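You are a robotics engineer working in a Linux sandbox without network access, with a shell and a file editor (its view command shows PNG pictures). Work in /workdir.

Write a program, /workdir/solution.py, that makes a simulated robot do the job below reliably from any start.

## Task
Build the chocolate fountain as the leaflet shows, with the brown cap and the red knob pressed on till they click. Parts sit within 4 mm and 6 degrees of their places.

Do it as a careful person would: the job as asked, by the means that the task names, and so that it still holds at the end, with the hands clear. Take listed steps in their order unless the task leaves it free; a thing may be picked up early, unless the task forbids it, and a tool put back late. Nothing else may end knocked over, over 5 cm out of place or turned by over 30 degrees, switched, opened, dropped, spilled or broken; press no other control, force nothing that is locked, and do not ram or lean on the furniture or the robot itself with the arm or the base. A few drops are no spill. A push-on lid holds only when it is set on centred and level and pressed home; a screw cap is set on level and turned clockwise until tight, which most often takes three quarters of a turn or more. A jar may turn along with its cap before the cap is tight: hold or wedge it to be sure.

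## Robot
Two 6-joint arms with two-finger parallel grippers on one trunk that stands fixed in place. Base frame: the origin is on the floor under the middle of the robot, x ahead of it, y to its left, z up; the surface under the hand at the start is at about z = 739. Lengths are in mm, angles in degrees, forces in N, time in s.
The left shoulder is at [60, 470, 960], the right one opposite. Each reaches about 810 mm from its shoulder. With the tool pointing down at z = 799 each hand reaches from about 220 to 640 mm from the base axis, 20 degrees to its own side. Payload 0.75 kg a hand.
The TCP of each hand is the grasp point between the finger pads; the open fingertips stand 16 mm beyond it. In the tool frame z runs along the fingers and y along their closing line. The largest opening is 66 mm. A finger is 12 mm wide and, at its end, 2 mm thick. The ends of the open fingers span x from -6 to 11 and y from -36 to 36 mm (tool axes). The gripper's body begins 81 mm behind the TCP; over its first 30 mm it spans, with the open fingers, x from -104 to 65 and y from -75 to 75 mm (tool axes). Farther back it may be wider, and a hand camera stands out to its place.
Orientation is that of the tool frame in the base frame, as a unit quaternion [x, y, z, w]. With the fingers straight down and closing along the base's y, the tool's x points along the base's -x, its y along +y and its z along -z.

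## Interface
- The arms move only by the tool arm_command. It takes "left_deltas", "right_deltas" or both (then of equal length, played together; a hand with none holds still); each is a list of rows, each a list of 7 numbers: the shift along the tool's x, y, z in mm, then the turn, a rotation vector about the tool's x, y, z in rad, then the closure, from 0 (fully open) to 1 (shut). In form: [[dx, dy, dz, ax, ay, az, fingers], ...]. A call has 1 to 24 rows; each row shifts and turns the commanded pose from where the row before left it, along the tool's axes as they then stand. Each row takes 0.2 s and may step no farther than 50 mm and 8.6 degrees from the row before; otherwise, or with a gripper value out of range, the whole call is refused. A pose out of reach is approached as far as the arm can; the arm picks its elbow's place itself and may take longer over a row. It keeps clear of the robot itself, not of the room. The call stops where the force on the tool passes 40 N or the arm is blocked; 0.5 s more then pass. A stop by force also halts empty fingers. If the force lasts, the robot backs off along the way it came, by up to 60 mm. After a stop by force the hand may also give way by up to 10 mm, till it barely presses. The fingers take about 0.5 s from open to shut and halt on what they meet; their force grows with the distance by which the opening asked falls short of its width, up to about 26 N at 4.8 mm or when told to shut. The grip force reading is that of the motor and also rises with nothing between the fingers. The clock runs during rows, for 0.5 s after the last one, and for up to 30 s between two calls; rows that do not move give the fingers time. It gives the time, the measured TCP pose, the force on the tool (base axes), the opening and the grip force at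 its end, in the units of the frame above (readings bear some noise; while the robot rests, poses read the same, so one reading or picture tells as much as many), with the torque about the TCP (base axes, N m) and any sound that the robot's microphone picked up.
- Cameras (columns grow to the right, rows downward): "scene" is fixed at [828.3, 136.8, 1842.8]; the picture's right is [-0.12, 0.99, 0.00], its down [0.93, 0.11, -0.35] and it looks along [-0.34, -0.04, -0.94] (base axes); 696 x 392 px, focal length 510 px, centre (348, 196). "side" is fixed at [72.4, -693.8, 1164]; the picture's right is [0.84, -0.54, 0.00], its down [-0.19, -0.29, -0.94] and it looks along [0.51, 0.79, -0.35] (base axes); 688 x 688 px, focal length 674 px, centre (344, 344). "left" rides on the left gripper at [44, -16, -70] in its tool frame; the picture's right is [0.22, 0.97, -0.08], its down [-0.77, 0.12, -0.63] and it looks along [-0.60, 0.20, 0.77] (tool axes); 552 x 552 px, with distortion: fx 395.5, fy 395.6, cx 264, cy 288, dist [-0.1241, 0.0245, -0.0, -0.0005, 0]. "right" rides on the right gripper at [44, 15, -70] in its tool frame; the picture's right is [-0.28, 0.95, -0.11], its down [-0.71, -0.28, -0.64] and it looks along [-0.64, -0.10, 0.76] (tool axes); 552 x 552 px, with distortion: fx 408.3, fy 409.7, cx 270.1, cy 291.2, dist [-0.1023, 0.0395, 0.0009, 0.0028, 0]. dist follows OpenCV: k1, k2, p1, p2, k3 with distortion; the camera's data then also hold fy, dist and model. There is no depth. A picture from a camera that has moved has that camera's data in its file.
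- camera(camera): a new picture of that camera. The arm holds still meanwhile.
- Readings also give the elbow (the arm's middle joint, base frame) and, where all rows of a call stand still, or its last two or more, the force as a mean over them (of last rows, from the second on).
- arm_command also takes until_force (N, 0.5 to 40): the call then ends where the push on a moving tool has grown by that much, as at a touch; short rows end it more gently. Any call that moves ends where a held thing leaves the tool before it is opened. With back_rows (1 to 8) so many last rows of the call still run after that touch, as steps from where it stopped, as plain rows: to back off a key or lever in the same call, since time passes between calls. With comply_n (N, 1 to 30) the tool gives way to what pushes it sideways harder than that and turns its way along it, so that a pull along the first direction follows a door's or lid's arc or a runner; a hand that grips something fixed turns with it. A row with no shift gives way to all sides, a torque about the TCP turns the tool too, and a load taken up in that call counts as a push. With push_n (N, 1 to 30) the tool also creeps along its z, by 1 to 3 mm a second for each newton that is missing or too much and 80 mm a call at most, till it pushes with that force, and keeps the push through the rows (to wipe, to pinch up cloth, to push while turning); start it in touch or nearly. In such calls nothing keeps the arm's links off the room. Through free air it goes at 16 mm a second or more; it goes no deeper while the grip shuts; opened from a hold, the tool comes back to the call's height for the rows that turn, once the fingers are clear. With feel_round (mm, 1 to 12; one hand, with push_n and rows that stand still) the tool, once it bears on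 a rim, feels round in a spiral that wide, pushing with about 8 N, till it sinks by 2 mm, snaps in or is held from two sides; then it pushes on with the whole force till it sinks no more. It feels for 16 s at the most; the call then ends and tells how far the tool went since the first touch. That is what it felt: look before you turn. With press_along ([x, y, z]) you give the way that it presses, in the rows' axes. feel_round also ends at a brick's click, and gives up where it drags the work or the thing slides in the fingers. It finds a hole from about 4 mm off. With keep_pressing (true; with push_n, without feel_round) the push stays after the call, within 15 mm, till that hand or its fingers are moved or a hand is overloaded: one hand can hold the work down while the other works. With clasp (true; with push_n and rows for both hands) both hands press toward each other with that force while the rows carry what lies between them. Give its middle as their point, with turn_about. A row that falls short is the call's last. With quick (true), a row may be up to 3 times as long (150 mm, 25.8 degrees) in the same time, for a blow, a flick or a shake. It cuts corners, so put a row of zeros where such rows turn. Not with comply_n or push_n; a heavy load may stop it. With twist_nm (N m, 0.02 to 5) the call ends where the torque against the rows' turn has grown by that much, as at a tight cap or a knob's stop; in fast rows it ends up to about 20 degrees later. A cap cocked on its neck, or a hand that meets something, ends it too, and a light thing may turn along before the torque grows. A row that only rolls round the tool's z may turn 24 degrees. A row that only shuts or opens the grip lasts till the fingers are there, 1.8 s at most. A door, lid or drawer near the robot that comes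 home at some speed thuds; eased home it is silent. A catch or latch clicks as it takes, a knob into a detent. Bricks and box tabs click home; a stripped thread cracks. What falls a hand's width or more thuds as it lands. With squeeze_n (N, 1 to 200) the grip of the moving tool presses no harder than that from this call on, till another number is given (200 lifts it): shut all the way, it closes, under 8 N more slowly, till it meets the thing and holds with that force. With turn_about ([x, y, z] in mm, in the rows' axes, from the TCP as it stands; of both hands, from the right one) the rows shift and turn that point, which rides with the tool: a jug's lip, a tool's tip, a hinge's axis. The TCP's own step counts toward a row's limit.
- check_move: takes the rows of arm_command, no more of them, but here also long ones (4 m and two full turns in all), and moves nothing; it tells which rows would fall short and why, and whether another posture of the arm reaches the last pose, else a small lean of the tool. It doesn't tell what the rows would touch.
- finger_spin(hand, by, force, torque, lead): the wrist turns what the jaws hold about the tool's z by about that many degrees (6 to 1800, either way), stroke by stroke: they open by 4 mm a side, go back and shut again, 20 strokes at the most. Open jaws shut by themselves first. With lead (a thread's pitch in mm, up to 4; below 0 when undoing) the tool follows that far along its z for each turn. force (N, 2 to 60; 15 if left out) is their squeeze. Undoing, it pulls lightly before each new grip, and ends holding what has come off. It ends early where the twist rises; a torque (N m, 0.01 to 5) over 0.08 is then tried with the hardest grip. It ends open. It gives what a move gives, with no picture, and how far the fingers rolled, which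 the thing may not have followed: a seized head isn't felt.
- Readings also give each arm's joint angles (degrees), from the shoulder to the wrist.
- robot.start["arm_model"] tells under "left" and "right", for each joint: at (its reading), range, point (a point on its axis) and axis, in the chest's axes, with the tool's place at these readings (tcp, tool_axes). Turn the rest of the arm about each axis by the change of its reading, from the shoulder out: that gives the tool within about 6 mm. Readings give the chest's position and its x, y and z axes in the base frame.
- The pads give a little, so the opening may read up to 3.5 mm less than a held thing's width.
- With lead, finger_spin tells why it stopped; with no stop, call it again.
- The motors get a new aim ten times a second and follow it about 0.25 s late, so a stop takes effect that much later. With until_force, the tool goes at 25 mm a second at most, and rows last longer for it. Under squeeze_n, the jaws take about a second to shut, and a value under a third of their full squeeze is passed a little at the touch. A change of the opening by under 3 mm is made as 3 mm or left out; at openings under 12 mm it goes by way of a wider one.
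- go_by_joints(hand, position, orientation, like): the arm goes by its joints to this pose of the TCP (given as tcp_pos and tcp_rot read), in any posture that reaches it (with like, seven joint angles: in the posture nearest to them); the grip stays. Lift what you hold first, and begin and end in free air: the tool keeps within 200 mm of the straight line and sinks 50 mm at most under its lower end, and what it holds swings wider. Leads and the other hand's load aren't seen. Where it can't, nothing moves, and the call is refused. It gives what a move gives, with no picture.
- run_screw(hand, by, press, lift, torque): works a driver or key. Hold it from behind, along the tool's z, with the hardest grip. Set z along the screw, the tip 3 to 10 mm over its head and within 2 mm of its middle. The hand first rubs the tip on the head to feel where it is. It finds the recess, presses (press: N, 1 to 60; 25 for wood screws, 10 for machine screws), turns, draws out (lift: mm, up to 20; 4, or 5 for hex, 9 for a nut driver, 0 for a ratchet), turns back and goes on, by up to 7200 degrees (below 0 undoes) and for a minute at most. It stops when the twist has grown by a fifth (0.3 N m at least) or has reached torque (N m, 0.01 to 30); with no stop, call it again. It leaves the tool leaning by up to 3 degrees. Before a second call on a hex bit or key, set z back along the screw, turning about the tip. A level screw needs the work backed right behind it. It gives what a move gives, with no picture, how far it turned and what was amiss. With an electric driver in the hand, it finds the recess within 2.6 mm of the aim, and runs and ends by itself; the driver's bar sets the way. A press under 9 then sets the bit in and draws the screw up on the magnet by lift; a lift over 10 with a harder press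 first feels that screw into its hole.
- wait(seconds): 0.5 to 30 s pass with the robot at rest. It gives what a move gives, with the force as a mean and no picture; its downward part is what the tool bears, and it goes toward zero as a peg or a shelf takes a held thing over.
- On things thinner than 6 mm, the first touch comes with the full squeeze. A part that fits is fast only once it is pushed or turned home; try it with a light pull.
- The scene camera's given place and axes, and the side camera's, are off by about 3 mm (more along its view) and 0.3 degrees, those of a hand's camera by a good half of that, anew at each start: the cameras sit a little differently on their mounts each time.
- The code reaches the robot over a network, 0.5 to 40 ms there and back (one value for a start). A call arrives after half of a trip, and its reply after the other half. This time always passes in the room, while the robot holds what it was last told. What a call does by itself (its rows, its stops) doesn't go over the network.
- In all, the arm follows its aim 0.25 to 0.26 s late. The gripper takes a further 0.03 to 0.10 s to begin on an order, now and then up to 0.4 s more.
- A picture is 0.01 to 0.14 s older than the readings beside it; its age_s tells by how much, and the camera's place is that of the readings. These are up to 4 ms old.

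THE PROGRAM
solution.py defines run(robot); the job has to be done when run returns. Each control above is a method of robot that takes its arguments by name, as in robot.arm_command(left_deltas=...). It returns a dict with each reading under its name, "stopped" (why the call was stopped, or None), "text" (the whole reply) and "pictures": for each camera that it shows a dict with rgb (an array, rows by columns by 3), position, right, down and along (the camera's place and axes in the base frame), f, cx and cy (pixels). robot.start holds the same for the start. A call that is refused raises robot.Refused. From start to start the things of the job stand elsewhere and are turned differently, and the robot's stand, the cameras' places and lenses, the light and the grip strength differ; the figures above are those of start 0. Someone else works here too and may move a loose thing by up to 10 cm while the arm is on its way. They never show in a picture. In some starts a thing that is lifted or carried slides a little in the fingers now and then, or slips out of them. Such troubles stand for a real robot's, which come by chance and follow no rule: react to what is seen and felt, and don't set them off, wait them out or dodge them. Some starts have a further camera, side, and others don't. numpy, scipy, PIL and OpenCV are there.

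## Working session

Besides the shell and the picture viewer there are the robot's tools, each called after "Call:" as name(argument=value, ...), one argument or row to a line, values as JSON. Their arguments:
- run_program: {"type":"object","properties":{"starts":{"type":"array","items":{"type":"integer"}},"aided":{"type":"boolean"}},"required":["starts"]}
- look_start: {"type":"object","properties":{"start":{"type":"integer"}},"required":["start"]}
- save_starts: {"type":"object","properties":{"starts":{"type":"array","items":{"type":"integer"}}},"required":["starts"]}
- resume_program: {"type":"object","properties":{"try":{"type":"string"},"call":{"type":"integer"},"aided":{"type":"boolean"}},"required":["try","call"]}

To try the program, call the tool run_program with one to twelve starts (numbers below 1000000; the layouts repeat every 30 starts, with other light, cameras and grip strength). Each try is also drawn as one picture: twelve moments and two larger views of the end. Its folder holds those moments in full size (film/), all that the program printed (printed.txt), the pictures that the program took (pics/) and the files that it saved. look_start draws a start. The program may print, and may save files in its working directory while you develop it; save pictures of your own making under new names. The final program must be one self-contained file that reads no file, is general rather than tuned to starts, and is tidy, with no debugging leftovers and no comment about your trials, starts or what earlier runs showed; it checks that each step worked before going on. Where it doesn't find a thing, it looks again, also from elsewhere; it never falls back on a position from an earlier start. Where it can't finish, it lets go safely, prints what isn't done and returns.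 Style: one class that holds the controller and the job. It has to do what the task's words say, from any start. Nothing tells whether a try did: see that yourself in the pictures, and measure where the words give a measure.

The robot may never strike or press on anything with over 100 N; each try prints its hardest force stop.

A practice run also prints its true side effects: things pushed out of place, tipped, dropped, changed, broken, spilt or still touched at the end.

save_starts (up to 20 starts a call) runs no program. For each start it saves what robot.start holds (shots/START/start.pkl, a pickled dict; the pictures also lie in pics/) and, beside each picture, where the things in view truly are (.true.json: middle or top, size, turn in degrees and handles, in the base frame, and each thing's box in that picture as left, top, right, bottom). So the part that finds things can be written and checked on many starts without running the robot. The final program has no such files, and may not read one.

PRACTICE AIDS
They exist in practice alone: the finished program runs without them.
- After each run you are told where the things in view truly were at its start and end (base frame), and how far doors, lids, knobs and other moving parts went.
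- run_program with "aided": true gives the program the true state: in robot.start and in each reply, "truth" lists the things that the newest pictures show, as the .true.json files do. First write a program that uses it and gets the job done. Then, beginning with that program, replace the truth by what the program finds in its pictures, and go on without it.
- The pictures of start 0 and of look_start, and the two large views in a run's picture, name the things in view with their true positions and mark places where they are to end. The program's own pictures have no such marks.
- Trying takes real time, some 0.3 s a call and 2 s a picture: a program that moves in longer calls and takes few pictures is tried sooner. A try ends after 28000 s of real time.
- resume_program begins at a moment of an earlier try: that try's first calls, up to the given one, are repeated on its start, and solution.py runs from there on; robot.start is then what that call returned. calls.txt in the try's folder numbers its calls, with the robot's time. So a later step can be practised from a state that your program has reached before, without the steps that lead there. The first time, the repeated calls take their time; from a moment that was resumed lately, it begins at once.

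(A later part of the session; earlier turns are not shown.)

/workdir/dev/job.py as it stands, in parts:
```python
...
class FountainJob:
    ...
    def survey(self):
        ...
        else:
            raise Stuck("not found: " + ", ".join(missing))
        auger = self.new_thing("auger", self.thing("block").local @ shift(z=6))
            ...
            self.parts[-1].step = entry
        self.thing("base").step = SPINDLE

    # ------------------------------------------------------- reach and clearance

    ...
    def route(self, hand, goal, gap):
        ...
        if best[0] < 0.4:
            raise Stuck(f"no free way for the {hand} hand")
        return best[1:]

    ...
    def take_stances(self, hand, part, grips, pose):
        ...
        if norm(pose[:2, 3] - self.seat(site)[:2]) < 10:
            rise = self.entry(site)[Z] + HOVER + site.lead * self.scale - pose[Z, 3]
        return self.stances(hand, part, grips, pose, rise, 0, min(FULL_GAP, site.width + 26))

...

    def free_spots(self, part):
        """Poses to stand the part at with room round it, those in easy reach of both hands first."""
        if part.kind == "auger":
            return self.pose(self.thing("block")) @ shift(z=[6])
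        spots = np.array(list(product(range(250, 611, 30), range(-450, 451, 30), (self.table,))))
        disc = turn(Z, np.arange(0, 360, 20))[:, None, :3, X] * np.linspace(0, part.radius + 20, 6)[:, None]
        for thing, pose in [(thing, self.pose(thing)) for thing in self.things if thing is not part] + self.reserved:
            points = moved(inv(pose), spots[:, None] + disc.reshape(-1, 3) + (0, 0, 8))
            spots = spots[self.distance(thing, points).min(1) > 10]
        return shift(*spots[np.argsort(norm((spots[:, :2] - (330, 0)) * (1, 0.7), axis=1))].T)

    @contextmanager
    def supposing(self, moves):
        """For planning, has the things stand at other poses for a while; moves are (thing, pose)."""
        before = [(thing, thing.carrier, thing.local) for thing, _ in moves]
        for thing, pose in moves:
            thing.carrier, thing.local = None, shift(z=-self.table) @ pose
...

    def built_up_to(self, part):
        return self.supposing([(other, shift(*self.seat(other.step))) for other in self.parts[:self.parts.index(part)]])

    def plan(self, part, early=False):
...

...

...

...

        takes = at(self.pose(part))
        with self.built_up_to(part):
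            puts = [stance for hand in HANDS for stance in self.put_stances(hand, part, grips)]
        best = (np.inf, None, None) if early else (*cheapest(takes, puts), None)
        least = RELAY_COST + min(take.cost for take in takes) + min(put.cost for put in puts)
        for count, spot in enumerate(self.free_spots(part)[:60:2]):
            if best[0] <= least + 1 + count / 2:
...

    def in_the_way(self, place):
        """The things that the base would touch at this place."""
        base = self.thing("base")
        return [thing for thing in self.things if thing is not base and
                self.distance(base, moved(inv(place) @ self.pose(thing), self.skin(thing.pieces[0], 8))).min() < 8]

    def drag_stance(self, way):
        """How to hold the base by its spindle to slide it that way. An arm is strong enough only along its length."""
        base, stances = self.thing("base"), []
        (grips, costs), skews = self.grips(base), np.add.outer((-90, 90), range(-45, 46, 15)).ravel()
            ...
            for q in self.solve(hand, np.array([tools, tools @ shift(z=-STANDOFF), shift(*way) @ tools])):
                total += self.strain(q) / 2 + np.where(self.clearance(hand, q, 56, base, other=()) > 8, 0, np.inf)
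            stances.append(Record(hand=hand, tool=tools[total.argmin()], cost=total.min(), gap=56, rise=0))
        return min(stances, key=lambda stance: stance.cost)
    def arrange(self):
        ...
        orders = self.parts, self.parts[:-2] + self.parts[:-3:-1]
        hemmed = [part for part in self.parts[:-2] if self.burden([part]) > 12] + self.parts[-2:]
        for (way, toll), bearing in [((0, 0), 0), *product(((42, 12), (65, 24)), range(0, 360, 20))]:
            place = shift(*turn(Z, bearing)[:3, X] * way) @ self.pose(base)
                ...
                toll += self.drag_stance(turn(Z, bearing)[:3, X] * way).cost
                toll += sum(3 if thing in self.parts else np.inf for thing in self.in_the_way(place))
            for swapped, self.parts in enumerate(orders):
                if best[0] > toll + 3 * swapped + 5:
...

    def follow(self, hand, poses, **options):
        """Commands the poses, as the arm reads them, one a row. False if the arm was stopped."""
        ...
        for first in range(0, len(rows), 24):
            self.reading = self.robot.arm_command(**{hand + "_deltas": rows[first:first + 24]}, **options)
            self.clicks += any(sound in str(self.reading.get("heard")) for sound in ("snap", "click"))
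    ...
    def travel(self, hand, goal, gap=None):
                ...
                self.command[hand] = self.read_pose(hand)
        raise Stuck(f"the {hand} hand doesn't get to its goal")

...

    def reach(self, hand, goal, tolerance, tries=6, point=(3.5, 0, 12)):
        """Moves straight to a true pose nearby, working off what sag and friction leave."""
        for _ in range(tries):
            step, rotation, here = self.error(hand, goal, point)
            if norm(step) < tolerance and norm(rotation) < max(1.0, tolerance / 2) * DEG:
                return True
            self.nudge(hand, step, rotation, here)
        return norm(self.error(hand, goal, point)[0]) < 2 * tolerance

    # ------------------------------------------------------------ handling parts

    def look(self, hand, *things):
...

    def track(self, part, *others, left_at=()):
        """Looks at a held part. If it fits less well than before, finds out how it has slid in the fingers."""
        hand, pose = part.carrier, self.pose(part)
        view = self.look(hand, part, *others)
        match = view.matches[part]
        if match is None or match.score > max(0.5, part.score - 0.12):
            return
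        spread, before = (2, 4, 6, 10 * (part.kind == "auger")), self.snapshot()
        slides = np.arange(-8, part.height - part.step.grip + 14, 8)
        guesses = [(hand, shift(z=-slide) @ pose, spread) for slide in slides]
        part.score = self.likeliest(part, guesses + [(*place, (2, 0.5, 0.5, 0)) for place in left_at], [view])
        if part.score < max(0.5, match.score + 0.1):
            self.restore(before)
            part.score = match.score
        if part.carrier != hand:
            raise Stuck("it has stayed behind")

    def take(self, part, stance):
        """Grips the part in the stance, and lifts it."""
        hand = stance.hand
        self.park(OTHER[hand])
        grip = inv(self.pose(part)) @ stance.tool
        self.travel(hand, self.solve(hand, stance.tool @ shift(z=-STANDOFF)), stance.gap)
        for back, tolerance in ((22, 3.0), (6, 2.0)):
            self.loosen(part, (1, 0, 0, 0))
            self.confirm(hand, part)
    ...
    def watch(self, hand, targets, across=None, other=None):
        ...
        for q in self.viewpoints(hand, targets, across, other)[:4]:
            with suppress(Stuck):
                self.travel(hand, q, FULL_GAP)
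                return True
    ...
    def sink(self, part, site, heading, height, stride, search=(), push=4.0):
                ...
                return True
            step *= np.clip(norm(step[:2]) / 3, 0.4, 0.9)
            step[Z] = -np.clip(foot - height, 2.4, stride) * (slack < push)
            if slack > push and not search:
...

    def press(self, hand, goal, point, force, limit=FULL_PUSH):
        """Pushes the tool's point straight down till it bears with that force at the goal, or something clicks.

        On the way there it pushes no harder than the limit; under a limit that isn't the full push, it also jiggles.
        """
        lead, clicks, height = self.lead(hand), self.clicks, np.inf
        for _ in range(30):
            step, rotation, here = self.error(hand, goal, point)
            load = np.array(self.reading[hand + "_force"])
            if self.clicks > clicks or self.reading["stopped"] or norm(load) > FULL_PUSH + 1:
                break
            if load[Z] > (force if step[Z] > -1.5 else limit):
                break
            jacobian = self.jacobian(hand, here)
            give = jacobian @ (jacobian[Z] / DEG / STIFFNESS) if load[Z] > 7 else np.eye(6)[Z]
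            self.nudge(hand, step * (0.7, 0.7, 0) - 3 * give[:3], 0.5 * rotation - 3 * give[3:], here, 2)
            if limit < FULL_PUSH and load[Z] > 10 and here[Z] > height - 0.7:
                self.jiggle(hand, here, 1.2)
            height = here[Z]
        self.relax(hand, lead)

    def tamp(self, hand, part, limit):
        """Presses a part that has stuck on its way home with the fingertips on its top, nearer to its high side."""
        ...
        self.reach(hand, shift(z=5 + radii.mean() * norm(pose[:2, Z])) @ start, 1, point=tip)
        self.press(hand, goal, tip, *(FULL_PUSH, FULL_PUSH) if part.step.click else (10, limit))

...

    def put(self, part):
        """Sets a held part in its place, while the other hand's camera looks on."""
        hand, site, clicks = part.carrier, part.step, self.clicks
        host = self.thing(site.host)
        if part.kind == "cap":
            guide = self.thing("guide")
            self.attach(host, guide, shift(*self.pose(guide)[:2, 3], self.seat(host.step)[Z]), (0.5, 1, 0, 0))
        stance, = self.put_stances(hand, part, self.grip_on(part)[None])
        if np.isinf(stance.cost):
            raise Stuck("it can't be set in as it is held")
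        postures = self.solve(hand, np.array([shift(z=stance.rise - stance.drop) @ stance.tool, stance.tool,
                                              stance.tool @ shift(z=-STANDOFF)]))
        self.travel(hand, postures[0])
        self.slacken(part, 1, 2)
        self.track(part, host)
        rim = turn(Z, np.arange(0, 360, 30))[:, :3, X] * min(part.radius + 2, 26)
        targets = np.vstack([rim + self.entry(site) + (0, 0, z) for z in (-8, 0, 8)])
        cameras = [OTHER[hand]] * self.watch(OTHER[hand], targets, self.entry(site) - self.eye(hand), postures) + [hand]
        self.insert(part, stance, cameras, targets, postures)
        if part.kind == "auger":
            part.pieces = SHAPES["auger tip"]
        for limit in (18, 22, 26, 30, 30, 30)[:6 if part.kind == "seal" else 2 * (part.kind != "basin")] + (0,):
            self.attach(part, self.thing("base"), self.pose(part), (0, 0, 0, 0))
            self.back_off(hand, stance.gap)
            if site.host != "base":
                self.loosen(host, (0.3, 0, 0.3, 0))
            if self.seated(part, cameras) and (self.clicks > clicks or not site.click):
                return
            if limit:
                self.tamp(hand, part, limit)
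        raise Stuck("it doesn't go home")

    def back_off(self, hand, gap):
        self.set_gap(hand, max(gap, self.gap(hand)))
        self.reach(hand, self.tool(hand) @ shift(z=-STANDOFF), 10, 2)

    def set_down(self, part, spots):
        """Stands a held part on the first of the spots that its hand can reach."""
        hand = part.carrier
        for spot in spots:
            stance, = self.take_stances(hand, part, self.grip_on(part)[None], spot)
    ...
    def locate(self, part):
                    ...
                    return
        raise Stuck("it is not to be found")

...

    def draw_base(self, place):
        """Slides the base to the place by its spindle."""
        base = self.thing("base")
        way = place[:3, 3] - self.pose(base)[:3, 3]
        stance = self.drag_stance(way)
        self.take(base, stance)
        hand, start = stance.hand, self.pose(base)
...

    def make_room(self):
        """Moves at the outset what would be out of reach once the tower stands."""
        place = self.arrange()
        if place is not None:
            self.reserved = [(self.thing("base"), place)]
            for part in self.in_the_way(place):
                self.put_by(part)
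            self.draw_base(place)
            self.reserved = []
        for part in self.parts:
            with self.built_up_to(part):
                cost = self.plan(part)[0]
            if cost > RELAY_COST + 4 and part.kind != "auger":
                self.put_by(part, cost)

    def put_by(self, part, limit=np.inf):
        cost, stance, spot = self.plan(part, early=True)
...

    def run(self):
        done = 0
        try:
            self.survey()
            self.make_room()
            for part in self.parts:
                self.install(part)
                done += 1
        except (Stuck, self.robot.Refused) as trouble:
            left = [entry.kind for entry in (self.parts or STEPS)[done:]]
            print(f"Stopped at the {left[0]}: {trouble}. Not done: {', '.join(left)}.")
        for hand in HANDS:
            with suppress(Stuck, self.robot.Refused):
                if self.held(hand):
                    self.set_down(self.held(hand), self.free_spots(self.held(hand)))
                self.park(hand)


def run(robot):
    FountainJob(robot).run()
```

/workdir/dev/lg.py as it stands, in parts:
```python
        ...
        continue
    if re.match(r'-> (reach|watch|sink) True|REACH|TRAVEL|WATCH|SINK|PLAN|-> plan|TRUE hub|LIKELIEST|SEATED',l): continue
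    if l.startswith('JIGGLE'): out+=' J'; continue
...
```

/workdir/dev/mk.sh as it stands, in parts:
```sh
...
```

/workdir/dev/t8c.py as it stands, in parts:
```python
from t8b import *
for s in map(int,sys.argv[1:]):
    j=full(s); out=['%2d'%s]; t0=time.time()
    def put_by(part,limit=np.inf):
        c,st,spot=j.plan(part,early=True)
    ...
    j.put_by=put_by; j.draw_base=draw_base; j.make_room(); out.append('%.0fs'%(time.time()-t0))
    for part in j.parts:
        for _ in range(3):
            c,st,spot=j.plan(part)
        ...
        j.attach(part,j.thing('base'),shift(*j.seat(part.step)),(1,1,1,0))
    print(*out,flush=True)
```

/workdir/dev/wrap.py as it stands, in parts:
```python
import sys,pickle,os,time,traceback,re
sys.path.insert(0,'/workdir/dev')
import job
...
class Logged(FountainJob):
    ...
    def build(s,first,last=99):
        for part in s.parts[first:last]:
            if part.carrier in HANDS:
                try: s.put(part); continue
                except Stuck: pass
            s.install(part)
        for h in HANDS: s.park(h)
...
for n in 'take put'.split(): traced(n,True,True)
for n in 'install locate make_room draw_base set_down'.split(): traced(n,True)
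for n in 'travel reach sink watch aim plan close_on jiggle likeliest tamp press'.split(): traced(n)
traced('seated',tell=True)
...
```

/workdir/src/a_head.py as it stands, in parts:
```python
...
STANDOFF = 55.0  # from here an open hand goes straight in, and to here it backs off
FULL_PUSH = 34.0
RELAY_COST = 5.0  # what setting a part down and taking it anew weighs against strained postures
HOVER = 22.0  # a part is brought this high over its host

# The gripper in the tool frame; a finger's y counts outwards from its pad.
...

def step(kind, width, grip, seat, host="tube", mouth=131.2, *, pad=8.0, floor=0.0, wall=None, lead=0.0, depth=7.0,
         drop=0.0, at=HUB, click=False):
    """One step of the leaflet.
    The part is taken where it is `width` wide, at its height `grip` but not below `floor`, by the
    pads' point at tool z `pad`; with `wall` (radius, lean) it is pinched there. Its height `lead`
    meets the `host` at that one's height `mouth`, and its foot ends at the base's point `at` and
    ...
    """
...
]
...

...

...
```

View /workdir/tmp/a.jpg

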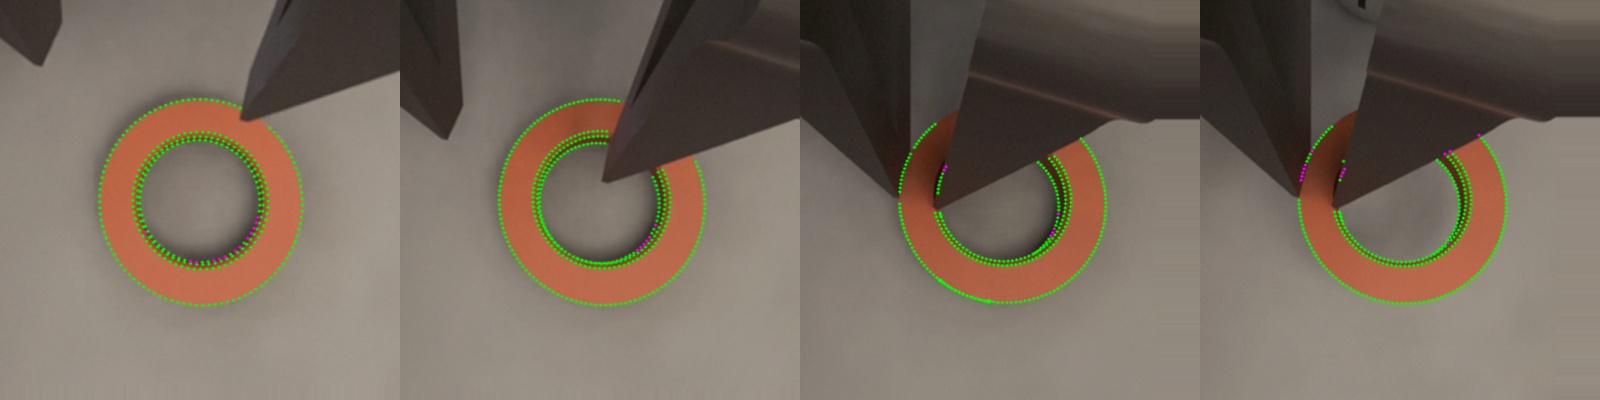

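```bash
cd /workdir; python - <<'E'
import re
s=open('src/b_see.py').read()
print(re.findall(r'def (\w+)',s))
for name in ['__init__','new_thing','adopt','attach','loosen','pose','snapshot','restore','match','study']:
    m=re.search(r'(    @\w+\n)?    def %s\(.*?\n(?=\n    def |\n    @|\n    # --|\n\ndef |\Z)'%name,s,re.S)
    if m: print(m.group(0))
E
```

```text
['__init__', 'joints', 'read_pose', 'chain', 'foot_error', 'true_chain', 'likeness', 'tool_frame', 'tool', 'eye', 'scale', 'table', 'carrier_frame', 'thing_frame', 'pose', 'new_thing', 'adopt', 'attach', 'loosen', 'snapshot', 'restore', 'change_posture', 'correct', 'make_view', 'place_view', 'pixels', 'rays', 'in_frame', 'piece_outline', 'add_line', 'piece_hides', 'finger_poses', 'screens', 'unhidden', 'outline', 'draw', 'edge_fit', 'edge_peaks', 'rough_twists', 'refine', 'measure', 'study', 'calibrate_mount']
    def __init__(self, robot):
        self.robot = robot
        self.reading = robot.start
        self.things = []
        self.state = np.r_[np.zeros(48), 739.0, 1.0]
        self.cov = np.diag(np.r_[ARM_ERROR, ARM_ERROR, 8.0, 0.03] ** 2)
        self.last_look = {hand: self.joints(hand) for hand in HANDS}
        self.command = {hand: self.read_pose(hand) for hand in HANDS}
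        self.play = {hand: np.zeros(6) for hand in HANDS}
        self.closure = dict.fromkeys(HANDS, 0.0)
        self.mounts = {}
        self.parts = []
        self.reserved = []
        self.clicks = 0

    @staticmethod
    def new_thing(kind, local, pieces=None):
        """A thing on the table that the filter doesn't hold yet."""
        pieces = pieces or SHAPES[kind]
        points = np.vstack([piece.edges.reshape(-1, 3) if piece.profile is None else
                            np.vstack([np.insert(piece.profile * (sign, 1), 1, 0, 1) + piece.at for sign in (-1, 1)])
                            for piece in pieces])
        middle = (points.min(0) + points.max(0)) / 2
        return Thing(kind=kind, pieces=pieces, carrier=None, local=local, slot=None, middle=middle,
                     bound=norm(points - middle, axis=1).max(), radius=norm(points[:, :2], axis=1).max(),
                     height=points[:, Z].max(), score=0.0, lost=False)

    def adopt(self, thing, spread):
        thing.slot = slice(len(self.cov), len(self.cov) + 6)
        self.cov = np.pad(self.cov, (0, 6))
        self.things.append(thing)
        self.loosen(thing, spread)

    def attach(self, thing, carrier, pose, spread):
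        """From now on the thing rides on the carrier, at about this pose."""
        thing.carrier = carrier
        thing.local = inv(self.carrier_frame(carrier)[0]) @ pose
        self.cov[thing.slot, :] = self.cov[:, thing.slot] = 0
        self.loosen(thing, spread)

    def loosen(self, thing, spread):
        """Allows for a move of (sideways, upward, tilt, spin) in the thing's own axes."""
        side, up, tilt, spin = spread
        self.cov[thing.slot, thing.slot] += np.diag([side, side, up, tilt * DEG, tilt * DEG, spin * DEG]) ** 2

    def pose(self, thing):
        return self.carrier_frame(thing.carrier)[0] @ thing.local

    def snapshot(self):
        return self.state.copy(), self.cov.copy(), [(thing, thing.carrier, thing.local) for thing in self.things]

    def restore(self, snapshot):
        self.state, self.cov, self.things = snapshot[0].copy(), snapshot[1].copy(), []
        for thing, thing.carrier, thing.local in snapshot[2]:
            self.things.append(thing)

    def study(self, view, things):
        """Measures the things in a hand's view, in the given order."""
        self.change_posture(view.camera, self.joints(view.camera, view.reading))
        self.place_view(view)
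        screens, matches = self.screens(view), []
        for thing in things:
            matches.append(self.measure(view, thing, screens))
            if matches[-1] and matches[-1].good and matches[-1].spread > 3:
                self.place_view(view)
                screens = self.screens(view)
        return matches
```

```bash
cd /workdir; python - <<'E'
import re
s=open('src/b_see.py').read()
for name in ['rough_twists','measure']:
    m=re.search(r'(    @\w+\n)?    def %s\(.*?\n(?=\n    def |\n    @|\n    # --|\n\ndef |\Z)'%name,s,re.S)
    if m: print(m.group(0))
E
cat dev/inhand.py | head -20; python dev/inhand.py | cut -c1-200; cat dev/t8b.py | head -30
```

```text
    def rough_twists(self, view, outline, relative, prior):
        """A few twists within the prior that lay the outline near edges."""
        pixels, normals, flow = (array[::len(array) // 120 + 1] for array in self.draw(view, outline, relative))
        values, vectors = np.linalg.eigh(prior)
        root = vectors * np.sqrt(np.maximum(values, 0))
        flow = flow @ root
        spread = np.sqrt((flow ** 2).sum() / len(flow) / 2)
        if spread < 1.5:
            return np.zeros((1, 7)), spread
        random = np.random.default_rng(0)
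        best, width = np.zeros((1, 7)), 1.3
        while True:
            tries = np.repeat(best, 2400 // len(best), 0)
            tries = np.vstack([best, tries + width * random.normal(size=tries.shape)])
            flows = (tries @ flow.reshape(-1, 7).T).reshape(len(tries), -1, 2)
            tolerance = max(1.2, width * spread / 9)
            merit = self.edge_fit(view, pixels + flows, normals, tolerance).mean(1) - 0.004 * (tries ** 2).sum(1)
            kept = []
            for i in np.argsort(-merit)[:150]:
                if len(kept) < 8 and all(np.abs(flows[i] - flows[k]).mean() > 1.2 * tolerance for k in kept):
                    kept.append(i)
            best, width = tries[kept], width / 2
            if width * spread < 2.5:
                return best[:3] @ root.T, spread

    def measure(self, view, thing, screens):
        """Matches one thing in one view and, if it fits, corrects the filter. None if out of sight."""
        self.place_view(view)
        pose, basis = self.thing_frame(thing)
        relative = inv(view.pose) @ pose
        outline = self.outline(view, thing, relative, screens)
        if outline is None or outline.share < 0.12:
            return None
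        link = np.vstack([adjoint(inv(pose)) @ (basis - view.basis), np.eye(1, len(self.cov), SCALE)])
        prior = link @ self.cov @ link.T
        twists, spread = self.rough_twists(view, outline, relative, prior)
        if spread > 3 and outline.share < 0.3 and len(outline.points) < 60:
            return None
        matches = []
        for twist in twists:
            if twist.any():
                twist = self.refine(view, outline, relative, prior, twist).twist
                outline = self.outline(view, thing, relative @ from_twist(twist), screens) or outline
            matches.append(self.refine(view, outline, relative, prior, twist))
        match = max(matches, key=lambda match: match.score - 0.004 * match.surprise)
        match.spread = spread
        match.good = match.score > (0.5 if spread > 3 else 0.42) and match.surprise < 30
        if match.good:
            self.correct(link, match.information, match.pull)
        return match

import sys,glob,re
from collections import defaultdict
S=defaultdict(list)
for f in sorted(sum((glob.glob('/workdir/runs/%s_*/log.txt'%a) for a in sys.argv[1:]),[])):
    L=open(f).read().split('\n')
    for i,l in enumerate(L):
        m=re.match(r' +CLOSE_ON @(\d+) (\w+) (.*)',l)
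        if m:
            k=m.group(3); o=[]
            for x in L[i:i+40]:
                mm=re.search(r'#(\d+) look %s:.*? %s (BAD )?([\d.]+) sh\S+ sp\d+ su(\d+) \[(.*?)\] \[(.*?)\]'%(m.group(2)[0],k),x)
                if mm: o.append(mm)
                if len(o)==3: break
            S[k].append(f.split('/')[-2].split('start')[1]+':'+'/'.join('%.0f'%(100*float(x.group(3)))+('(su%s)'%x.group(4) if int(x.group(4))>4 else '') for x in o))
for k,v in S.items(): print(k,*v)
from t8 import *
def full(s):
    j=world(s); free=list(j.things)
    for e in STEPS:
        if e.kind in [t.kind for t in free]: j.parts.append(free.pop([t.kind for t in free].index(e.kind))); j.parts[-1].step=e
    j.thing('base').step=SPINDLE
    return j
if __name__=='__main__':
  for s in map(int,sys.argv[1:]):
    j=full(s); t0=time.time(); B=j.thing('base'); b0=j.burden(); P=j.arrange(); out='%2d burden %.1f'%(s,b0)
    d=P[:2,3]-j.pose(B)[:2,3]; j.attach(B,None,P,(1,0,0,0))
    if d.any() or j.parts[-1].kind=='cup': out+=' shift %s last %s -> %.1f'%(d.round(),j.parts[-1].kind,j.burden())
    print(out,'%.0fs'%(time.time()-t0),flush=True)
```

```bash
cd /workdir; cp -r src tmp/src_c6a; cat > tmp/e4.py <<'E'
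import sys; sys.path.insert(0,'/workdir/dev')
from ed import *
rep('''class Stuck(Exception):
    """A move or a step can't be done as planned."""''','''class Failed(Exception):
    """The job can't be finished."""


class Stuck(Exception):
    """A step has gone wrong, and may be begun anew."""


class NoWay(Stuck):
    """An arm doesn't get to its goal."""''')
rep('raise Stuck(f"no free way for','raise NoWay(f"no free way for')
rep('raise Stuck(f"the {hand} hand doesn','raise NoWay(f"the {hand} hand doesn')
rep('raise Stuck("not found: "','raise Failed("not found: "')
rep('''            with suppress(Stuck):
                self.travel(hand, q, FULL_GAP)''','''            with suppress(NoWay):
                self.travel(hand, q, FULL_GAP)''')
rep('HOVER = 22.0  # a part is brought this high over its host\n','')
rep('FULL_PUSH = 34.0\n','TOUCH, FULL_PUSH = 8.0, 34.0  # upward forces on the tool\n')
rep('''def step(kind, width, grip, seat, host="tube", mouth=131.2, *, pad=8.0, floor=0.0, wall=None, lead=0.0, depth=7.0,
         drop=0.0, at=HUB, click=False):''','''def step(kind, width, grip, seat, host="tube", mouth=131.2, *, pad=8.0, floor=0.0, wall=None, lead=0.0, hover=22.0,
         depth=7.0, drop=0.0, at=HUB, click=False):''')
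rep('''it is pinched there. Its height `lead`
    meets the `host` at that one's height `mouth`, and its foot ends at the base's point `at` and
    height `seat`. It is threaded once it is `depth` past the mouth, and may slide the last `drop` by itself.''',
'''it is pinched there. Its foot is carried
    to `hover` over the `host`, its height `lead` meets that one's height `mouth`, and its foot ends at the
    base's point `at` and height `seat`. It is threaded once it is `depth` past the mouth, and may slide the
    last `drop` by itself.''')
rep('+ HOVER + site.lead','+ site.hover + site.lead',2)
rep('step("crown", 52, 17, 199.5, depth=4)','step("crown", 55.9, 23, 199.5, pad=6, depth=4)')
rep('SPINDLE = step("base", 28.7, 74, 0, floor=62)','''SPINDLE = step("base", 28.7, 74, 0, floor=62)  # how the base is held to slide it
DRIFT = step("short spacer", 47, 17, 74.85, "seal", 9.55, hover=12, depth=-1, click=True)  # presses the seal home''')
rep('''        self.reserved = []
        self.clicks = 0''','''        self.table_sides = None
        self.reserved = []
        self.stance = None
        self.clicks = 0''')
rep('''        self.thing("base").step = SPINDLE''','''        self.thing("base").step = SPINDLE
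        feet = [self.pose(part)[:2, 3] + 0.65 * part.radius * turn(Z, range(0, 360, 30))[:, :2, X] for part in self.parts]
        self.table_sides = ConvexHull(np.vstack(feet)).equations''')
method('free_spots','''
    def free_spots(self, part):
        """Poses to stand the part at with room round it, those in easy reach of both hands first.

        Only between the places where parts have stood is there sure to be a table.
        """
        if part.kind == "auger":
            return self.pose(self.thing("block")) @ shift(z=[6])
        spots = np.array(list(product(range(250, 651, 20), range(-500, 501, 20), (self.table,))))
        spots = spots[(spots[:, :2] @ self.table_sides[:, :2].T + self.table_sides[:, 2]).max(1) < -0.65 * part.radius]
        disc = turn(Z, np.arange(0, 360, 20))[:, None, :3, X] * np.linspace(0, part.radius + 14, 6)[:, None]
        for thing, pose in [(thing, self.pose(thing)) for thing in self.things if thing is not part] + self.reserved:
            points = moved(inv(pose), spots[:, None] + disc.reshape(-1, 3) + (0, 0, 8))
            spots = spots[self.distance(thing, points).min(1) > 10]
        return shift(*spots[np.argsort(norm((spots[:, :2] - (330, 0)) * (1, 0.7), axis=1))].T)
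''')
rep('''        with self.built_up_to(part):
            puts = [''','''        with self.built_up_to(part, early):
            puts = [''')
rep('''            with self.built_up_to(part):
                second = ''','''            with self.built_up_to(part, early):
                second = ''')
rep('self.free_spots(part)[:60:2]','self.free_spots(part)[:120:3]')
method('built_up_to','''
    def built_up_to(self, part, wanted=True):
        earlier = self.parts[:self.parts.index(part) * wanted]
        return self.supposing([(other, shift(*self.seat(other.step))) for other in earlier])
''')
rep('''                toll += sum(3 if thing in self.parts else np.inf for thing in self.in_the_way(place))
''','''                self.reserved = [(base, place)]
                toll += sum(2 + thing.radius / 20 if thing in self.parts and len(self.free_spots(thing)) > 2 else np.inf
                            for thing in self.in_the_way(place))
                self.reserved = []
''')
method('set_gap','''
    def set_gap(self, hand, gap):
        self.closure[hand] = max(0.0, float(1 - gap / FULL_GAP))
        self.follow(hand, [self.command[hand]] * 2)
''')
rep('def follow(self, hand, poses, **options):','def follow(self, hand, poses):')
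rep('rows[first:first + 24]}, **options)','rows[first:first + 24]})')
method('reach','''
    def reach(self, hand, goal, tolerance, tries=6, point=(3.5, 0, 12)):
        """Moves straight to a true pose nearby, working off what sag and friction leave. Goes no lower at a touch."""
        for _ in range(tries):
            if self.reading[hand + "_force"][Z] > TOUCH:
                goal = shift(z=max(0, 2 - self.error(hand, goal, point)[0][Z])) @ goal
            step, rotation, here = self.error(hand, goal, point)
            if norm(step) < tolerance and norm(rotation) < max(1.0, tolerance / 2) * DEG:
                return
            self.nudge(hand, step, rotation, here)
''')
method('track','''
    def track(self, part, *others, left_at=()):
        """Looks at a held part. If it fits less well than before, finds out how it has slid in the fingers."""
        hand, pose = part.carrier, self.pose(part)
        view = self.look(hand, part, *others)
        match = view.matches[part]
        if match is None or match.good and match.score > max(0.5, part.score - 0.12):
            return
        spread, before = (2, 4, 6, 10 * (part.kind == "auger")), self.snapshot()
        pad = self.tool(hand) @ shift(3.5, 0, part.step.pad)
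        slides = shift(z=-np.arange(-8, part.height - part.step.grip + 14, 8))
        swings = pad @ turn(Y, range(-32, 33, 16)) @ inv(pad)
        guesses = [(hand, swing @ slide @ pose, spread) for swing, slide in product(swings, slides)]
        part.score = self.likeliest(part, guesses + [(*place, (2, 0.5, 0.5, 0)) for place in left_at], [view])
        if part.score < max(0.5, match.score + 0.1 * match.good):
            self.restore(before)
            part.score = match.score
        if part.carrier != hand:
            raise Stuck("it has stayed behind")
        if part.score < 0.36:
            raise Stuck("it has shifted in the fingers")
''')
rep('''stance.tool @ shift(z=-STANDOFF)), stance.gap)
        for back''','''stance.tool @ shift(z=-STANDOFF)), stance.gap)
        self.stance = stance
        for back''')
rep('''            step *= np.clip(norm(step[:2]) / 3, 0.4, 0.9)
            step[Z] = -np.clip(foot - height, 2.4, stride) * (slack < push)''','''            wide = 0 < foot - self.entry(site)[Z] < 2 * norm(step[:2]) - 4
            step *= np.clip(norm(step[:2]) / 3, 0.4, 0.9)
            step[Z] = -np.clip(foot - height, 2.4, stride) * (slack < push and not wide)''')
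method('press','''
    def press(self, hand, goal, point, force, limit=FULL_PUSH):
        """Pushes the tool's point straight down till it bears with that force at the goal, or something clicks.

        On the way there it pushes no harder than the limit; under a limit that isn't the full push, it also jiggles.
        """
        lead, clicks, height = self.lead(hand), self.clicks, np.inf
        for _ in range(30):
            step, rotation, here = self.error(hand, goal, point)
            load = np.array(self.reading[hand + "_force"])
            if self.clicks > clicks or self.reading["stopped"] or norm(load) > FULL_PUSH + 1:
                break
            if load[Z] > (force if step[Z] > -1.5 else limit):
                break
            jacobian = self.jacobian(hand, here)
            give = jacobian @ (jacobian[Z] / DEG / STIFFNESS) if load[Z] > 7 else np.eye(6)[Z]
            self.nudge(hand, step * (0.7, 0.7, 0) - 3 * give[:3], 0.5 * rotation - 3 * give[3:], here, 2)
            if limit < FULL_PUSH and load[Z] > 10 and here[Z] > height - 0.7:
                self.jiggle(hand, here, 1.2)
            height = here[Z]
        self.relax(hand, lead)
''')
rep('def tamp(self, hand, part, limit):','def tamp(self, hand, part):')
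rep('*(FULL_PUSH, FULL_PUSH) if part.step.click else (10, limit))','*(FULL_PUSH, FULL_PUSH) if part.step.click else (10, 20))')
method('observe','''
    def observe(self, part, stance):
        """Measures a held part against its host. False if it is no longer held as the stance has it."""
        base, host = self.thing("base"), self.thing(part.step.host)
        for camera in stance.cameras[:-1]:
            match = self.look(camera, part, host).matches[base]
            if match and match.share > 0.25 and match.score < 0.3:
                self.lose(base, "the base is not where it was")
        self.track(part, host)
        change = to_twist(inv(stance.grip) @ self.grip_on(part))
        return norm(change[:3]) < 8 and norm(change[3:]) < 8 * DEG

    def look_on(self, part, stance, camera):
        """Brings the free hand's camera to bear on where the part meets its host, square to a camera's view."""
        hand, entry = part.carrier, self.entry(part.step)
        rim = turn(Z, np.arange(0, 360, 30))[:, :3, X] * min(part.radius + 2, 26)
        targets = np.vstack([rim + entry + (0, 0, z) for z in (-8, 0, 8)])
        for q in self.viewpoints(OTHER[hand], targets, entry - self.eye(camera), stance.postures)[:4]:
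            with suppress(NoWay):
                self.travel(OTHER[hand], q, FULL_GAP)
                stance.cameras = [OTHER[hand], hand]
                return

    def bring(self, part):
        """Carries a held part over its host, and gives the stance to set it in."""
        hand, host = part.carrier, self.thing(part.step.host)
        stance, = self.put_stances(hand, part, self.grip_on(part)[None])
        if np.isinf(stance.cost):
            raise Stuck("it can't be set in as it is held")
        stance.postures = self.solve(hand, np.array([shift(z=stance.rise - stance.drop) @ stance.tool, stance.tool,
                                                     stance.tool @ shift(z=-STANDOFF)]))
        stance.cameras = [hand]
        self.park(OTHER[hand])
        self.travel(hand, stance.postures[0])
        self.stance = stance
        self.slacken(part, 1, 2)
        self.track(part, host)
        self.look_on(part, stance, hand)
        return stance

    def approach(self, part, stance):
        """Lowers a hovering part till it nearly meets its host. False if it has slid in the fingers."""
        for above in (13, 6):
            if not self.observe(part, stance):
                return False
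            if above == 6 and part.height > 100:
                self.look_on(part, stance, stance.cameras[0])
                self.observe(part, stance)
            self.sink(part, part.step, stance.heading, self.entry(part.step)[Z] + above, above / 2.5, push=8)
        return self.observe(part, stance)

    def thread(self, part, stance):
        """Works a part onto its host, and takes it as far down as the fingers can follow. False if it misses."""
        hand, site = part.carrier, part.step
        done = self.sink(part, site, stance.heading, self.entry(site)[Z] - site.depth, 2.5, (1.5, 2.5, 3.5))
        self.slacken(part, 0.5, 2)
        if site.host != "base":
            self.loosen(self.thing(site.host), (0.2, 0, 0.5, 0))
        self.observe(part, stance)
        if not done or norm(self.aim(part, site, stance.heading)[0][:2]) > 4:
            return False
        self.sink(part, site, stance.heading, self.seat(site)[Z] + stance.drop, 6, (1.5, 2.0))
        if site.click:
            goal = shift(z=self.seat(site)[Z] - self.pose(part)[Z, 3] - 4) @ self.tool(hand)
            self.press(hand, goal, part.local[:3, 3], 0)
        return True

    def lift_off(self, part):
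        """Lifts a held part clear of its host, if it is down on it."""
        way = self.entry(part.step) + (0, 0, part.step.hover + part.step.lead) - self.pose(part)[:3, 3]
        if norm(way[:2]) < 25 and way[Z] > 5:
            self.reach(part.carrier, shift(z=way[Z]) @ self.tool(part.carrier), 4)
''')
method('watch','')
method('insert','''
    def insert(self, part):
        """Brings a held part onto its host, lifting it again where that fails. Gives the stance."""
        hand = part.carrier
        for _ in range(4):
            stance = self.bring(part)
            if self.approach(part, stance):
                lead = self.lead(hand)
                done = self.thread(part, stance)
                self.relax(hand, lead)
                if done:
                    return stance
            self.lift_off(part)
        raise Stuck("it is blocked")
''')
method('put','''
    def put(self, part):
        """Sets a held part in its place, and sees to it that it is home."""
        hand, site, clicks = part.carrier, part.step, self.clicks
        host = self.thing(site.host)
        if part.kind == "cap":
            guide = self.thing("guide")
            self.attach(host, guide, shift(*self.pose(guide)[:2, 3], self.seat(host.step)[Z]), (0.5, 1, 0, 0))
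        stance = self.insert(part)
        if part.kind == "auger":
            part.pieces = SHAPES["auger tip"]
        for tamps_left in (2, 1, 0):
            self.attach(part, self.thing("base"), self.pose(part), (0, 0, 0, 0))
            self.back_off(stance)
            if site.host != "base":
                self.loosen(host, (0.3, 0, 0.3, 0))
            if self.seated(part, stance.cameras) and (self.clicks > clicks or not site.click):
                return
            if part.kind == "seal":
                return self.press_seal()
            if part.kind == "basin" or not tamps_left:
                raise Stuck("it doesn't go home")
            self.tamp(hand, part)

    def press_seal(self):
        """The seal clings to the spindle, so a spacer is borrowed to press it down evenly."""
        steps = {part: part.step for part in self.parts if part.kind == DRIFT.kind}
        for part in steps:
            part.step = DRIFT
        spacer = min(steps, key=lambda part: self.plan(part)[0])
        self.persist(self.drift, spacer)
        for part in steps:
            part.step = steps[part]
        self.persist(self.put_by, spacer)

    def drift(self, spacer):
        place = self.fetch(spacer)
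        stance = self.insert(spacer)
        self.lift_off(spacer)
        self.slacken(spacer, 2, 3)
        self.track(spacer)
        if not self.seated(self.thing("seal"), stance.cameras):
            raise Stuck("it hasn't pressed the seal home")
        self.set_down(spacer, place)
''')
method('back_off','''
    def back_off(self, stance):
        self.set_gap(stance.hand, max(stance.gap, self.gap(stance.hand)))
        self.reach(stance.hand, self.tool(stance.hand) @ shift(z=-STANDOFF), 10, 2)
        self.stance = None
''')
method('set_down','''
    def set_down(self, part, *wished):
        """Stands a held part on the first spot that its hand gets to: a wished one, or else a free one."""
        hand = part.carrier
        self.park(OTHER[hand])
        for spot in [*wished, *self.free_spots(part)]:
            stance, = self.take_stances(hand, part, self.grip_on(part)[None], spot)
            with suppress(NoWay):
                if np.isfinite(stance.cost):
                    self.travel(hand, self.solve(hand, shift(z=stance.rise) @ stance.tool))
                    break
        else:
            raise Failed("it can't be set down as it is held")
        self.stance = stance
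        self.slacken(part, 1, 2)
        self.look(hand, part, self.thing("block"))
        site = step(part.kind, 0, 0, 0, "base", 0, at=(inv(self.pose(self.thing("base"))) @ spot)[:2, 3] / self.scale)
        self.sink(part, site, stance.heading, spot[Z, 3] + 10, 12, push=8)
        lead = self.lead(hand)
        self.sink(part, site, stance.heading, spot[Z, 3] - 20, 3, push=3)
        self.relax(hand, lead)
        pose = self.pose(part)
        self.attach(part, None, upright(pose, *pose[:2, 3], spot[Z, 3]), (2, 0, 0, 0))
        self.back_off(stance)
        self.confirm(hand, part)
''')
rep('raise Stuck("it is not to be found")','raise Failed(f"the {part.kind} is not to be found")')
method('install','''
    def recover(self):
        """After a mishap, finds what is lost and frees both hands."""
        if self.stance and not self.held(self.stance.hand):
            self.back_off(self.stance)
        for part in filter(None, map(self.held, HANDS)):
            self.lift_off(part)
        for thing in self.things:
            if thing.lost:
                self.locate(thing)
        for part in filter(None, map(self.held, HANDS)):
            self.set_down(part)

    def persist(self, deed, part, *more):
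        """Does something with a part, beginning anew where it goes wrong."""
        for _ in range(6):
            try:
                self.recover()
                return deed(part, *more)
            except Stuck as trouble:
                print(f"The {part.kind}: {trouble}.")
        raise Failed("it has gone wrong too often")

    def fetch(self, part):
        """Gets a part into a hand that can set it in, if need be by way of other spots. Gives where it stood last."""
        for _ in range(3):
            place, (cost, stance, spot) = self.pose(part), self.plan(part)
            if np.isinf(cost):
                raise Failed("no hand can bring it to its place")
            self.take(part, stance)
            if spot is None:
                return place
            self.set_down(part, spot)
        raise Stuck("it doesn't come within reach")

    def install(self, part):
        self.fetch(part)
        self.put(part)
''')
rep('''    def draw_base(self, place):
        """Slides the base to the place by its spindle."""
        base = self.thing("base")
        way = place[:3, 3] - self.pose(base)[:3, 3]
        stance = self.drag_stance(way)
''','''    def draw_base(self, base, place):
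        """Slides the base to the place by its spindle."""
        way = place[:3, 3] - self.pose(base)[:3, 3]
        stance = self.drag_stance(way)
        if norm(way) < 15 or np.isinf(stance.cost):
            return
''')
rep('''        self.back_off(hand, stance.gap)
        self.confirm(hand, base)''','''        self.back_off(stance)
        self.confirm(hand, base)''')
method('make_room','''
    def make_room(self):
        """Moves at the outset what would be out of reach once the tower stands."""
        base = self.thing("base")
        for _ in range(2):
            place = self.arrange()
            if place is None:
                break
            self.reserved = [(base, place)]
            for part in self.in_the_way(place):
                self.persist(self.put_by, part, True)
            self.persist(self.draw_base, base, place)
            self.reserved = []
        for part in self.parts:
            self.persist(self.put_by, part)
''')
method('put_by','''
    def put_by(self, part, in_the_way=False):
        """Stands a part on a better spot before its turn, if it is in the way or would be out of reach then."""
        later = np.inf if in_the_way else self.forecast(part)
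        if later > RELAY_COST + 4 and part.kind != "auger":
            cost, stance, spot = self.plan(part, early=True)
            if cost < later - 1:
                self.take(part, stance)
                self.set_down(part, spot)
''')
method('run','''
    def run(self):
        done = 0
        try:
            self.survey()
            self.make_room()
            for part in self.parts:
                self.persist(self.install, part)
                done += 1
        except (Failed, Stuck, self.robot.Refused) as trouble:
            left = [entry.kind for entry in (self.parts or STEPS)[done:]]
            print(f"Stopped at the {left[0]}: {trouble}. Not done: {', '.join(left)}.")
            self.things = [thing for thing in self.things if not thing.lost or thing.kind == "base"]
            with suppress(Failed, Stuck, self.robot.Refused):
                self.recover()
        for hand in HANDS:
            with suppress(Stuck, self.robot.Refused):
                self.park(hand)
''')
E
python tmp/e4.py && dev/mk.sh; cd dev; python - <<'E'
s=open('t8b.py').read()
s=s.replace("    return j\n","""    j.table_sides=ConvexHull(np.vstack([j.pose(p)[:2,3]+.65*p.radius*turn(Z,range(0,360,30))[:,:2,X] for p in j.parts])).equations
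    return j
""",1); open('t8b.py','w').write(s)
s=open('t8c.py').read()
a=s.index('    def put_by'); b=s.index('    for part in j.parts')
s=s[:a]+'''    def set_down(part,spot): out.append('{%s %d,%d}'%(part.kind,*spot[:2,3])); j.attach(part,None,spot,(1,0,0,0))
    def draw_base(B,P): out.append('BASE%s%s'%((P-j.pose(B))[:2,3].round(),[t.kind for t in j.in_the_way(P)] or '')); j.attach(B,None,P,(1,0,0,0))
    j.take=lambda *a:0; j.set_down=set_down; j.draw_base=draw_base; j.make_room(); out.append('%.0fs'%(time.time()-t0))
'''+s[b:]
s=s.replace("    print(*out","""        if part.kind=='seal':
            j.attach(part,j.thing('base'),shift(z=20)@j.pose(part),(1,1,1,0)); S={p:p.step for p in j.parts if p.kind=='short spacer'}
            for p in S: p.step=DRIFT
            out.append('D%.0f'%min(j.plan(p)[0] for p in S))
            for p in S: p.step=S[p]
            j.attach(part,j.thing('base'),shift(*j.seat(part.step)),(1,1,1,0))
    out=[o for o in out if not re.fullmatch(r'[lr]-?\\d+',o)]
    print(*out""").replace('from t8b','import re\nfrom t8b')
open('t8c.py','w').write(s)
s=open('wrap.py').read()
s=s.replace("'install locate make_room draw_base set_down'","'install locate make_room draw_base set_down drift press_seal'").replace("travel reach sink watch aim","travel reach sink thread approach aim")
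s=s.replace("""            if part.carrier in HANDS:
                try: s.put(part); continue
                except Stuck: pass
            s.install(part)""","""            if part.carrier in HANDS:
                try: s.put(part); continue
                except Stuck: pass
            s.persist(s.install,part)""")
open('wrap.py','w').write(s)
s=open('lg.py').read()
s=s.replace("(reach|watch|sink) True|","(reach|watch|sink|thread|approach) True|THREAD|APPROACH|"); open('lg.py','w').write(s)
E
export OMP_NUM_THREADS=1; (python t8c.py $(seq 0 2 28) > /tmp/o1 2>&1 & python t8c.py $(seq 1 2 29) > /tmp/o2 2>&1; wait); sort -n /tmp/o1 /tmp/o2 | cut -c1-260; cat sum.py
```

```text
                                                                    ~~~~~~~~~~~^^
                                                                    ~~~~~~~~~~~^^
       ^^^^^^^^^^
       ^^^^^^^^^^
    if thing.lost:
    if thing.lost:
    j.take=lambda *a:0; j.set_down=set_down; j.draw_base=draw_base; j.make_room(); out.append('%.0fs'%(time.time()-t0))
    j.take=lambda *a:0; j.set_down=set_down; j.draw_base=draw_base; j.make_room(); out.append('%.0fs'%(time.time()-t0))
    self.persist(self.put_by, part)
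    self.persist(self.put_by, part)
    self.recover()
    self.recover()
    ~~~~~~~~~~~~^^
    ~~~~~~~~~~~~^^
    ~~~~~~~~~~~~^^^^^^^^^^^^^^^^^^^
    ~~~~~~~~~~~~^^^^^^^^^^^^^^^^^^^
  File "/workdir/dev/job.py", line 1831, in recover
  File "/workdir/dev/job.py", line 1831, in recover
  File "/workdir/dev/job.py", line 1840, in persist
  File "/workdir/dev/job.py", line 1840, in persist
  File "/workdir/dev/job.py", line 1896, in make_room
  File "/workdir/dev/job.py", line 1896, in make_room
  File "/workdir/dev/t8c.py", line 7, in <module>
  File "/workdir/dev/t8c.py", line 7, in <module>
AttributeError: 'types.SimpleNamespace' object has no attribute 'lost'
AttributeError: 'types.SimpleNamespace' object has no attribute 'lost'
Traceback (most recent call last):
Traceback (most recent call last):
import sys,glob,re
for a in sys.argv[1:]:
  for f in sorted(glob.glob('/workdir/runs/%s/log.txt'%(a.replace(':','_start') if ':' in a else a+'_*'))):
    n=0; out=f.split('/')[-2]+':'; kind=''
    for l in open(f):
        m=re.search(r'[#@](\d+)',l); n=int(m.group(1)) if m else n; l=re.sub(r' +',' ',l.strip())
        if l.startswith('INSTALL'): out+=' |%s@%d'%(''.join(w[:3] for w in l.split()[2:]),n)
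        elif l.startswith('JIGGLE'): out+='J'
        elif l.startswith('TAMP'): out+='T'
        elif l.startswith('PRESS'): out+='P'
        elif l.startswith('-> sink False'): out+='b'
        elif l.startswith('-> seated False'): out+='?'
        elif l.startswith('-> watch False'): out+='w'
        elif l.startswith('MOVED') or re.match('STUCK in (take|put|set_down|locate)',l): out+=' <%d %s>'%(n,l.replace('STUCK in ','')[:70])
        elif re.match('LOCATE|SET_DOWN|DRAW',l): out+=' %s@%d'%(l.split()[0].lower(),n)
        elif 'stopped' in l: out+=' <%d %s>'%(n,l.split('hand): ')[-1][:26])
        elif 'heard' in l: out+='(%s)'%l.split('heard')[-1][1:12].strip()
        elif l.startswith('Traceback'): out+=' CRASH'
    print(out)
```

```bash
cd /workdir/dev; sed -i 's/    j.thing(.base.).step=SPINDLE/&\n    for t in j.things: t.lost=False/' t8b.py; python - <<'E'
s=open('sum.py').read()
s=s.replace("elif l.startswith('-> watch False'): out+='w'","elif l.startswith('-> thread False'): out+=' MISS'\n        elif l.startswith('-> approach False'): out+=' SLID'\n        elif l.startswith('DRIFT'): out+=' drift@%d'%n")
s=s.replace("(take|put|set_down|locate)","(take|put|set_down|locate|drift)").replace("    print(out)","    print(re.sub(r' \\|\\w+@\\d+J?J?b?(P\\(snap\\))?(?= \\||$)','.',out))")
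open('sum.py','w').write(s)
E
export OMP_NUM_THREADS=1; (python t8c.py $(seq 0 2 28) > /tmp/o1 2>&1 & python t8c.py $(seq 1 2 29) > /tmp/o2 2>&1; wait); cat /tmp/o1 /tmp/o2 | cut -c1-260
```

```text
 0 {guide 350,-20} 13s D0
 2 16s D0
 4 BASE[-32.  27.] {cap 330,-60} 52s D0
 6 13s D1
 8 12s D0 l52!4
10 14s D0
12 13s D0 r60!5
14 14s D0
16 12s l40!5 D1 [knob l>330,0]
18 14s D0
20 {crown 350,0} 14s D0
22 14s D1
24 BASE[-32. -27.] {knob 350,-40} 89s D0 r52!4
26 BASE[-39. -14.] 43s [seal l>410,100] D0 [long spacer l>430,100] [short spacer l>390,40] l82!7 [guide l>390,20]
28 12s D0 r60!5
 1 15s l-40!4 D0 [cup r>350,-40]
 3 {knob 330,0} 16s D0
 5 {cap 350,-40} 14s D0
 7 {guide 350,80} BASE[-32.  27.] {cap 330,-60} 39s D0
 9 12s D0
11 16s D0 [knob r>330,0]
13 12s D1
15 13s D0
17 {cap 330,0} BASE[-32. -27.] {crown 310,60} 33s D0
19 14s D0
21 20s D0 [short spacer r>390,0] FAIL cup[ 675. -225.]
23 13s D0
25 16s D0 [knob l>330,0]
27 BASE[-32. -27.] 43s D1
29 {knob 410,-20} 23s D0 l-44!7 [cup r>330,-20] l7!6
```

```bash
cd /workdir; cat > tmp/e5.py <<'E'
import sys; sys.path.insert(0,'/workdir/dev')
from ed import *
method('in_the_way','''
    def in_the_way(self, place):
        """The things on the table that the base or its basin would touch at this place."""
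        base, basin = self.thing("base"), self.thing("basin")
        bodies = (base, place), (basin, place @ shift(*HUB, basin.step.seat))
        return [thing for thing in self.things if thing is not base and thing.carrier is None and any(
            self.distance(body, moved(inv(pose) @ self.pose(thing), self.skin(thing.pieces[0], 8))).min() < 8
            for body, pose in bodies)]
''')
rep('''        hemmed = [part for part in self.parts[:-2] if self.burden([part]) > 12] + self.parts[-2:]
''','''        hemmed = [part for part in self.parts[:-2] if not part.carrier and self.burden([part]) > 12] + self.parts[-2:]
''')
rep('''        for part in self.parts:
            self.persist(self.put_by, part)
''','''        for part in self.parts:
            if not part.carrier:
                self.persist(self.put_by, part)
''')
rep('"""Moves at the outset what would be out of reach once the tower stands."""','"""While the spindle is bare, moves what would be out of reach once the tower stands."""')
rep('''            self.make_room()
            for part in self.parts:
                self.persist(self.install, part)
                done += 1
''','''            for done in range(len(STEPS)):
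                if self.parts[done].kind in ("basin", "seal"):
                    self.make_room()
                self.persist(self.install, self.parts[done])
''')
rep('SPINDLE = step("base", 28.7, 74, 0, floor=62)','SPINDLE = step("base", 28.7, 76, 0, floor=66)')
E
python tmp/e5.py; dev/mk.sh; cd dev; python - <<'E'
s=open('t8c.py').read()
s=s.replace("    for part in j.parts:\n        for _","    for i in range(15):\n        if i==1: out.append('|'); j.make_room()\n        part=j.parts[i]\n        for _"); open('t8c.py','w').write(s)
E
export OMP_NUM_THREADS=1; (python t8c.py 21 7 29 17 1 > /tmp/o1 2>&1 & python t8c.py 24 26 4 27 > /tmp/o2 2>&1; wait); cat /tmp/o1 /tmp/o2 | cut -c1-260
```

```text
21 21s | D0 [short spacer r>390,0] FAIL cup[ 675. -225.]
 7 {guide 350,80} BASE[-32.  27.] {cap 330,-60} 36s | D0
29 {knob 410,-20} 24s | D0 l-44!7 [cup r>330,-20] l7!6
17 {cap 330,0} BASE[-32. -27.] {crown 310,60} 34s | D0
 1 16s | l-40!4 D0 [cup r>350,-40]
24 BASE[-32. -27.] {knob 350,-40} 86s | D0 r52!4
26 BASE[-39. -14.] 45s | [seal l>410,100] D0 [long spacer l>430,100] [short spacer l>390,40] l82!7 [guide l>390,20]
 4 BASE[-32.  27.] {cap 330,-60} 55s | D0
27 BASE[-32. -27.] 43s | D1
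```

```bash
cd /workdir/dev; export OMP_NUM_THREADS=1; cat > /tmp/v.py <<'E'
import sys; sys.path.insert(0,'/workdir/dev')
from t8b import *
j=full(21); B=j.thing('base'); p=j.parts[0]; j.attach(p,B,shift(*j.seat(p.step)),(1,1,1,0))
for b in range(120,260,20):
    w=turn(Z,b)[:3,X]*42; P=shift(*w)@j.pose(B); st=j.drag_stance(w); j.reserved=[(B,P)]
    print(b,st.cost,st.hand,[(t.kind,len(j.free_spots(t))) for t in j.in_the_way(P)],end=' '); j.reserved=[]
    with j.supposing([(B,P)]): print(j.burden(j.parts[-2:-1]),j.burden(j.parts[-1:]))
E
python /tmp/v.py
```

```text
120 inf left [('short spacer', 98)] inf 3.777115791740751
140 inf left [('short spacer', 106)] 8.899625593350368 2.612973533735488
160 inf left [('long spacer', 112), ('short spacer', 108)] inf 1.7850066911651652
180 inf left [('long spacer', 110), ('short spacer', 107)] inf 1.3256452815498208
200 inf left [('long spacer', 110), ('short spacer', 110), ('knob', 155)] 10.443223262772054 1.3263827921900837
220 inf left [('long spacer', 109), ('knob', 152)] inf 1.4588522805027786
240 inf left [('long spacer', 107), ('knob', 149)] inf 3.702783833663553
```

```bash
cd /workdir; cat > tmp/e6.py <<'E'
import sys; sys.path.insert(0,'/workdir/dev')
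from ed import *
rep('SPINDLE = step("base", 28.7, 76, 0, floor=66)','SPINDLE = step("base", 28.7, 77, 0, floor=68)')
rep('''                total += self.strain(q) / 2 + np.where(self.clearance(hand, q, 56, base, other=()) > 8, 0, np.inf)
''','''                room = self.clearance(hand, q, 56, base, close=True, other=())
                total += np.where(room > 8, self.strain(q) / 2, np.inf)
''')
E
python tmp/e6.py; dev/mk.sh; cd dev; export OMP_NUM_THREADS=1; python t8c.py 21
```

```text
21 20s | {short spacer 390,0} BASE[-50.  42.] D0 [short spacer r>390,-80] r60!4 [cup r>390,0]
```

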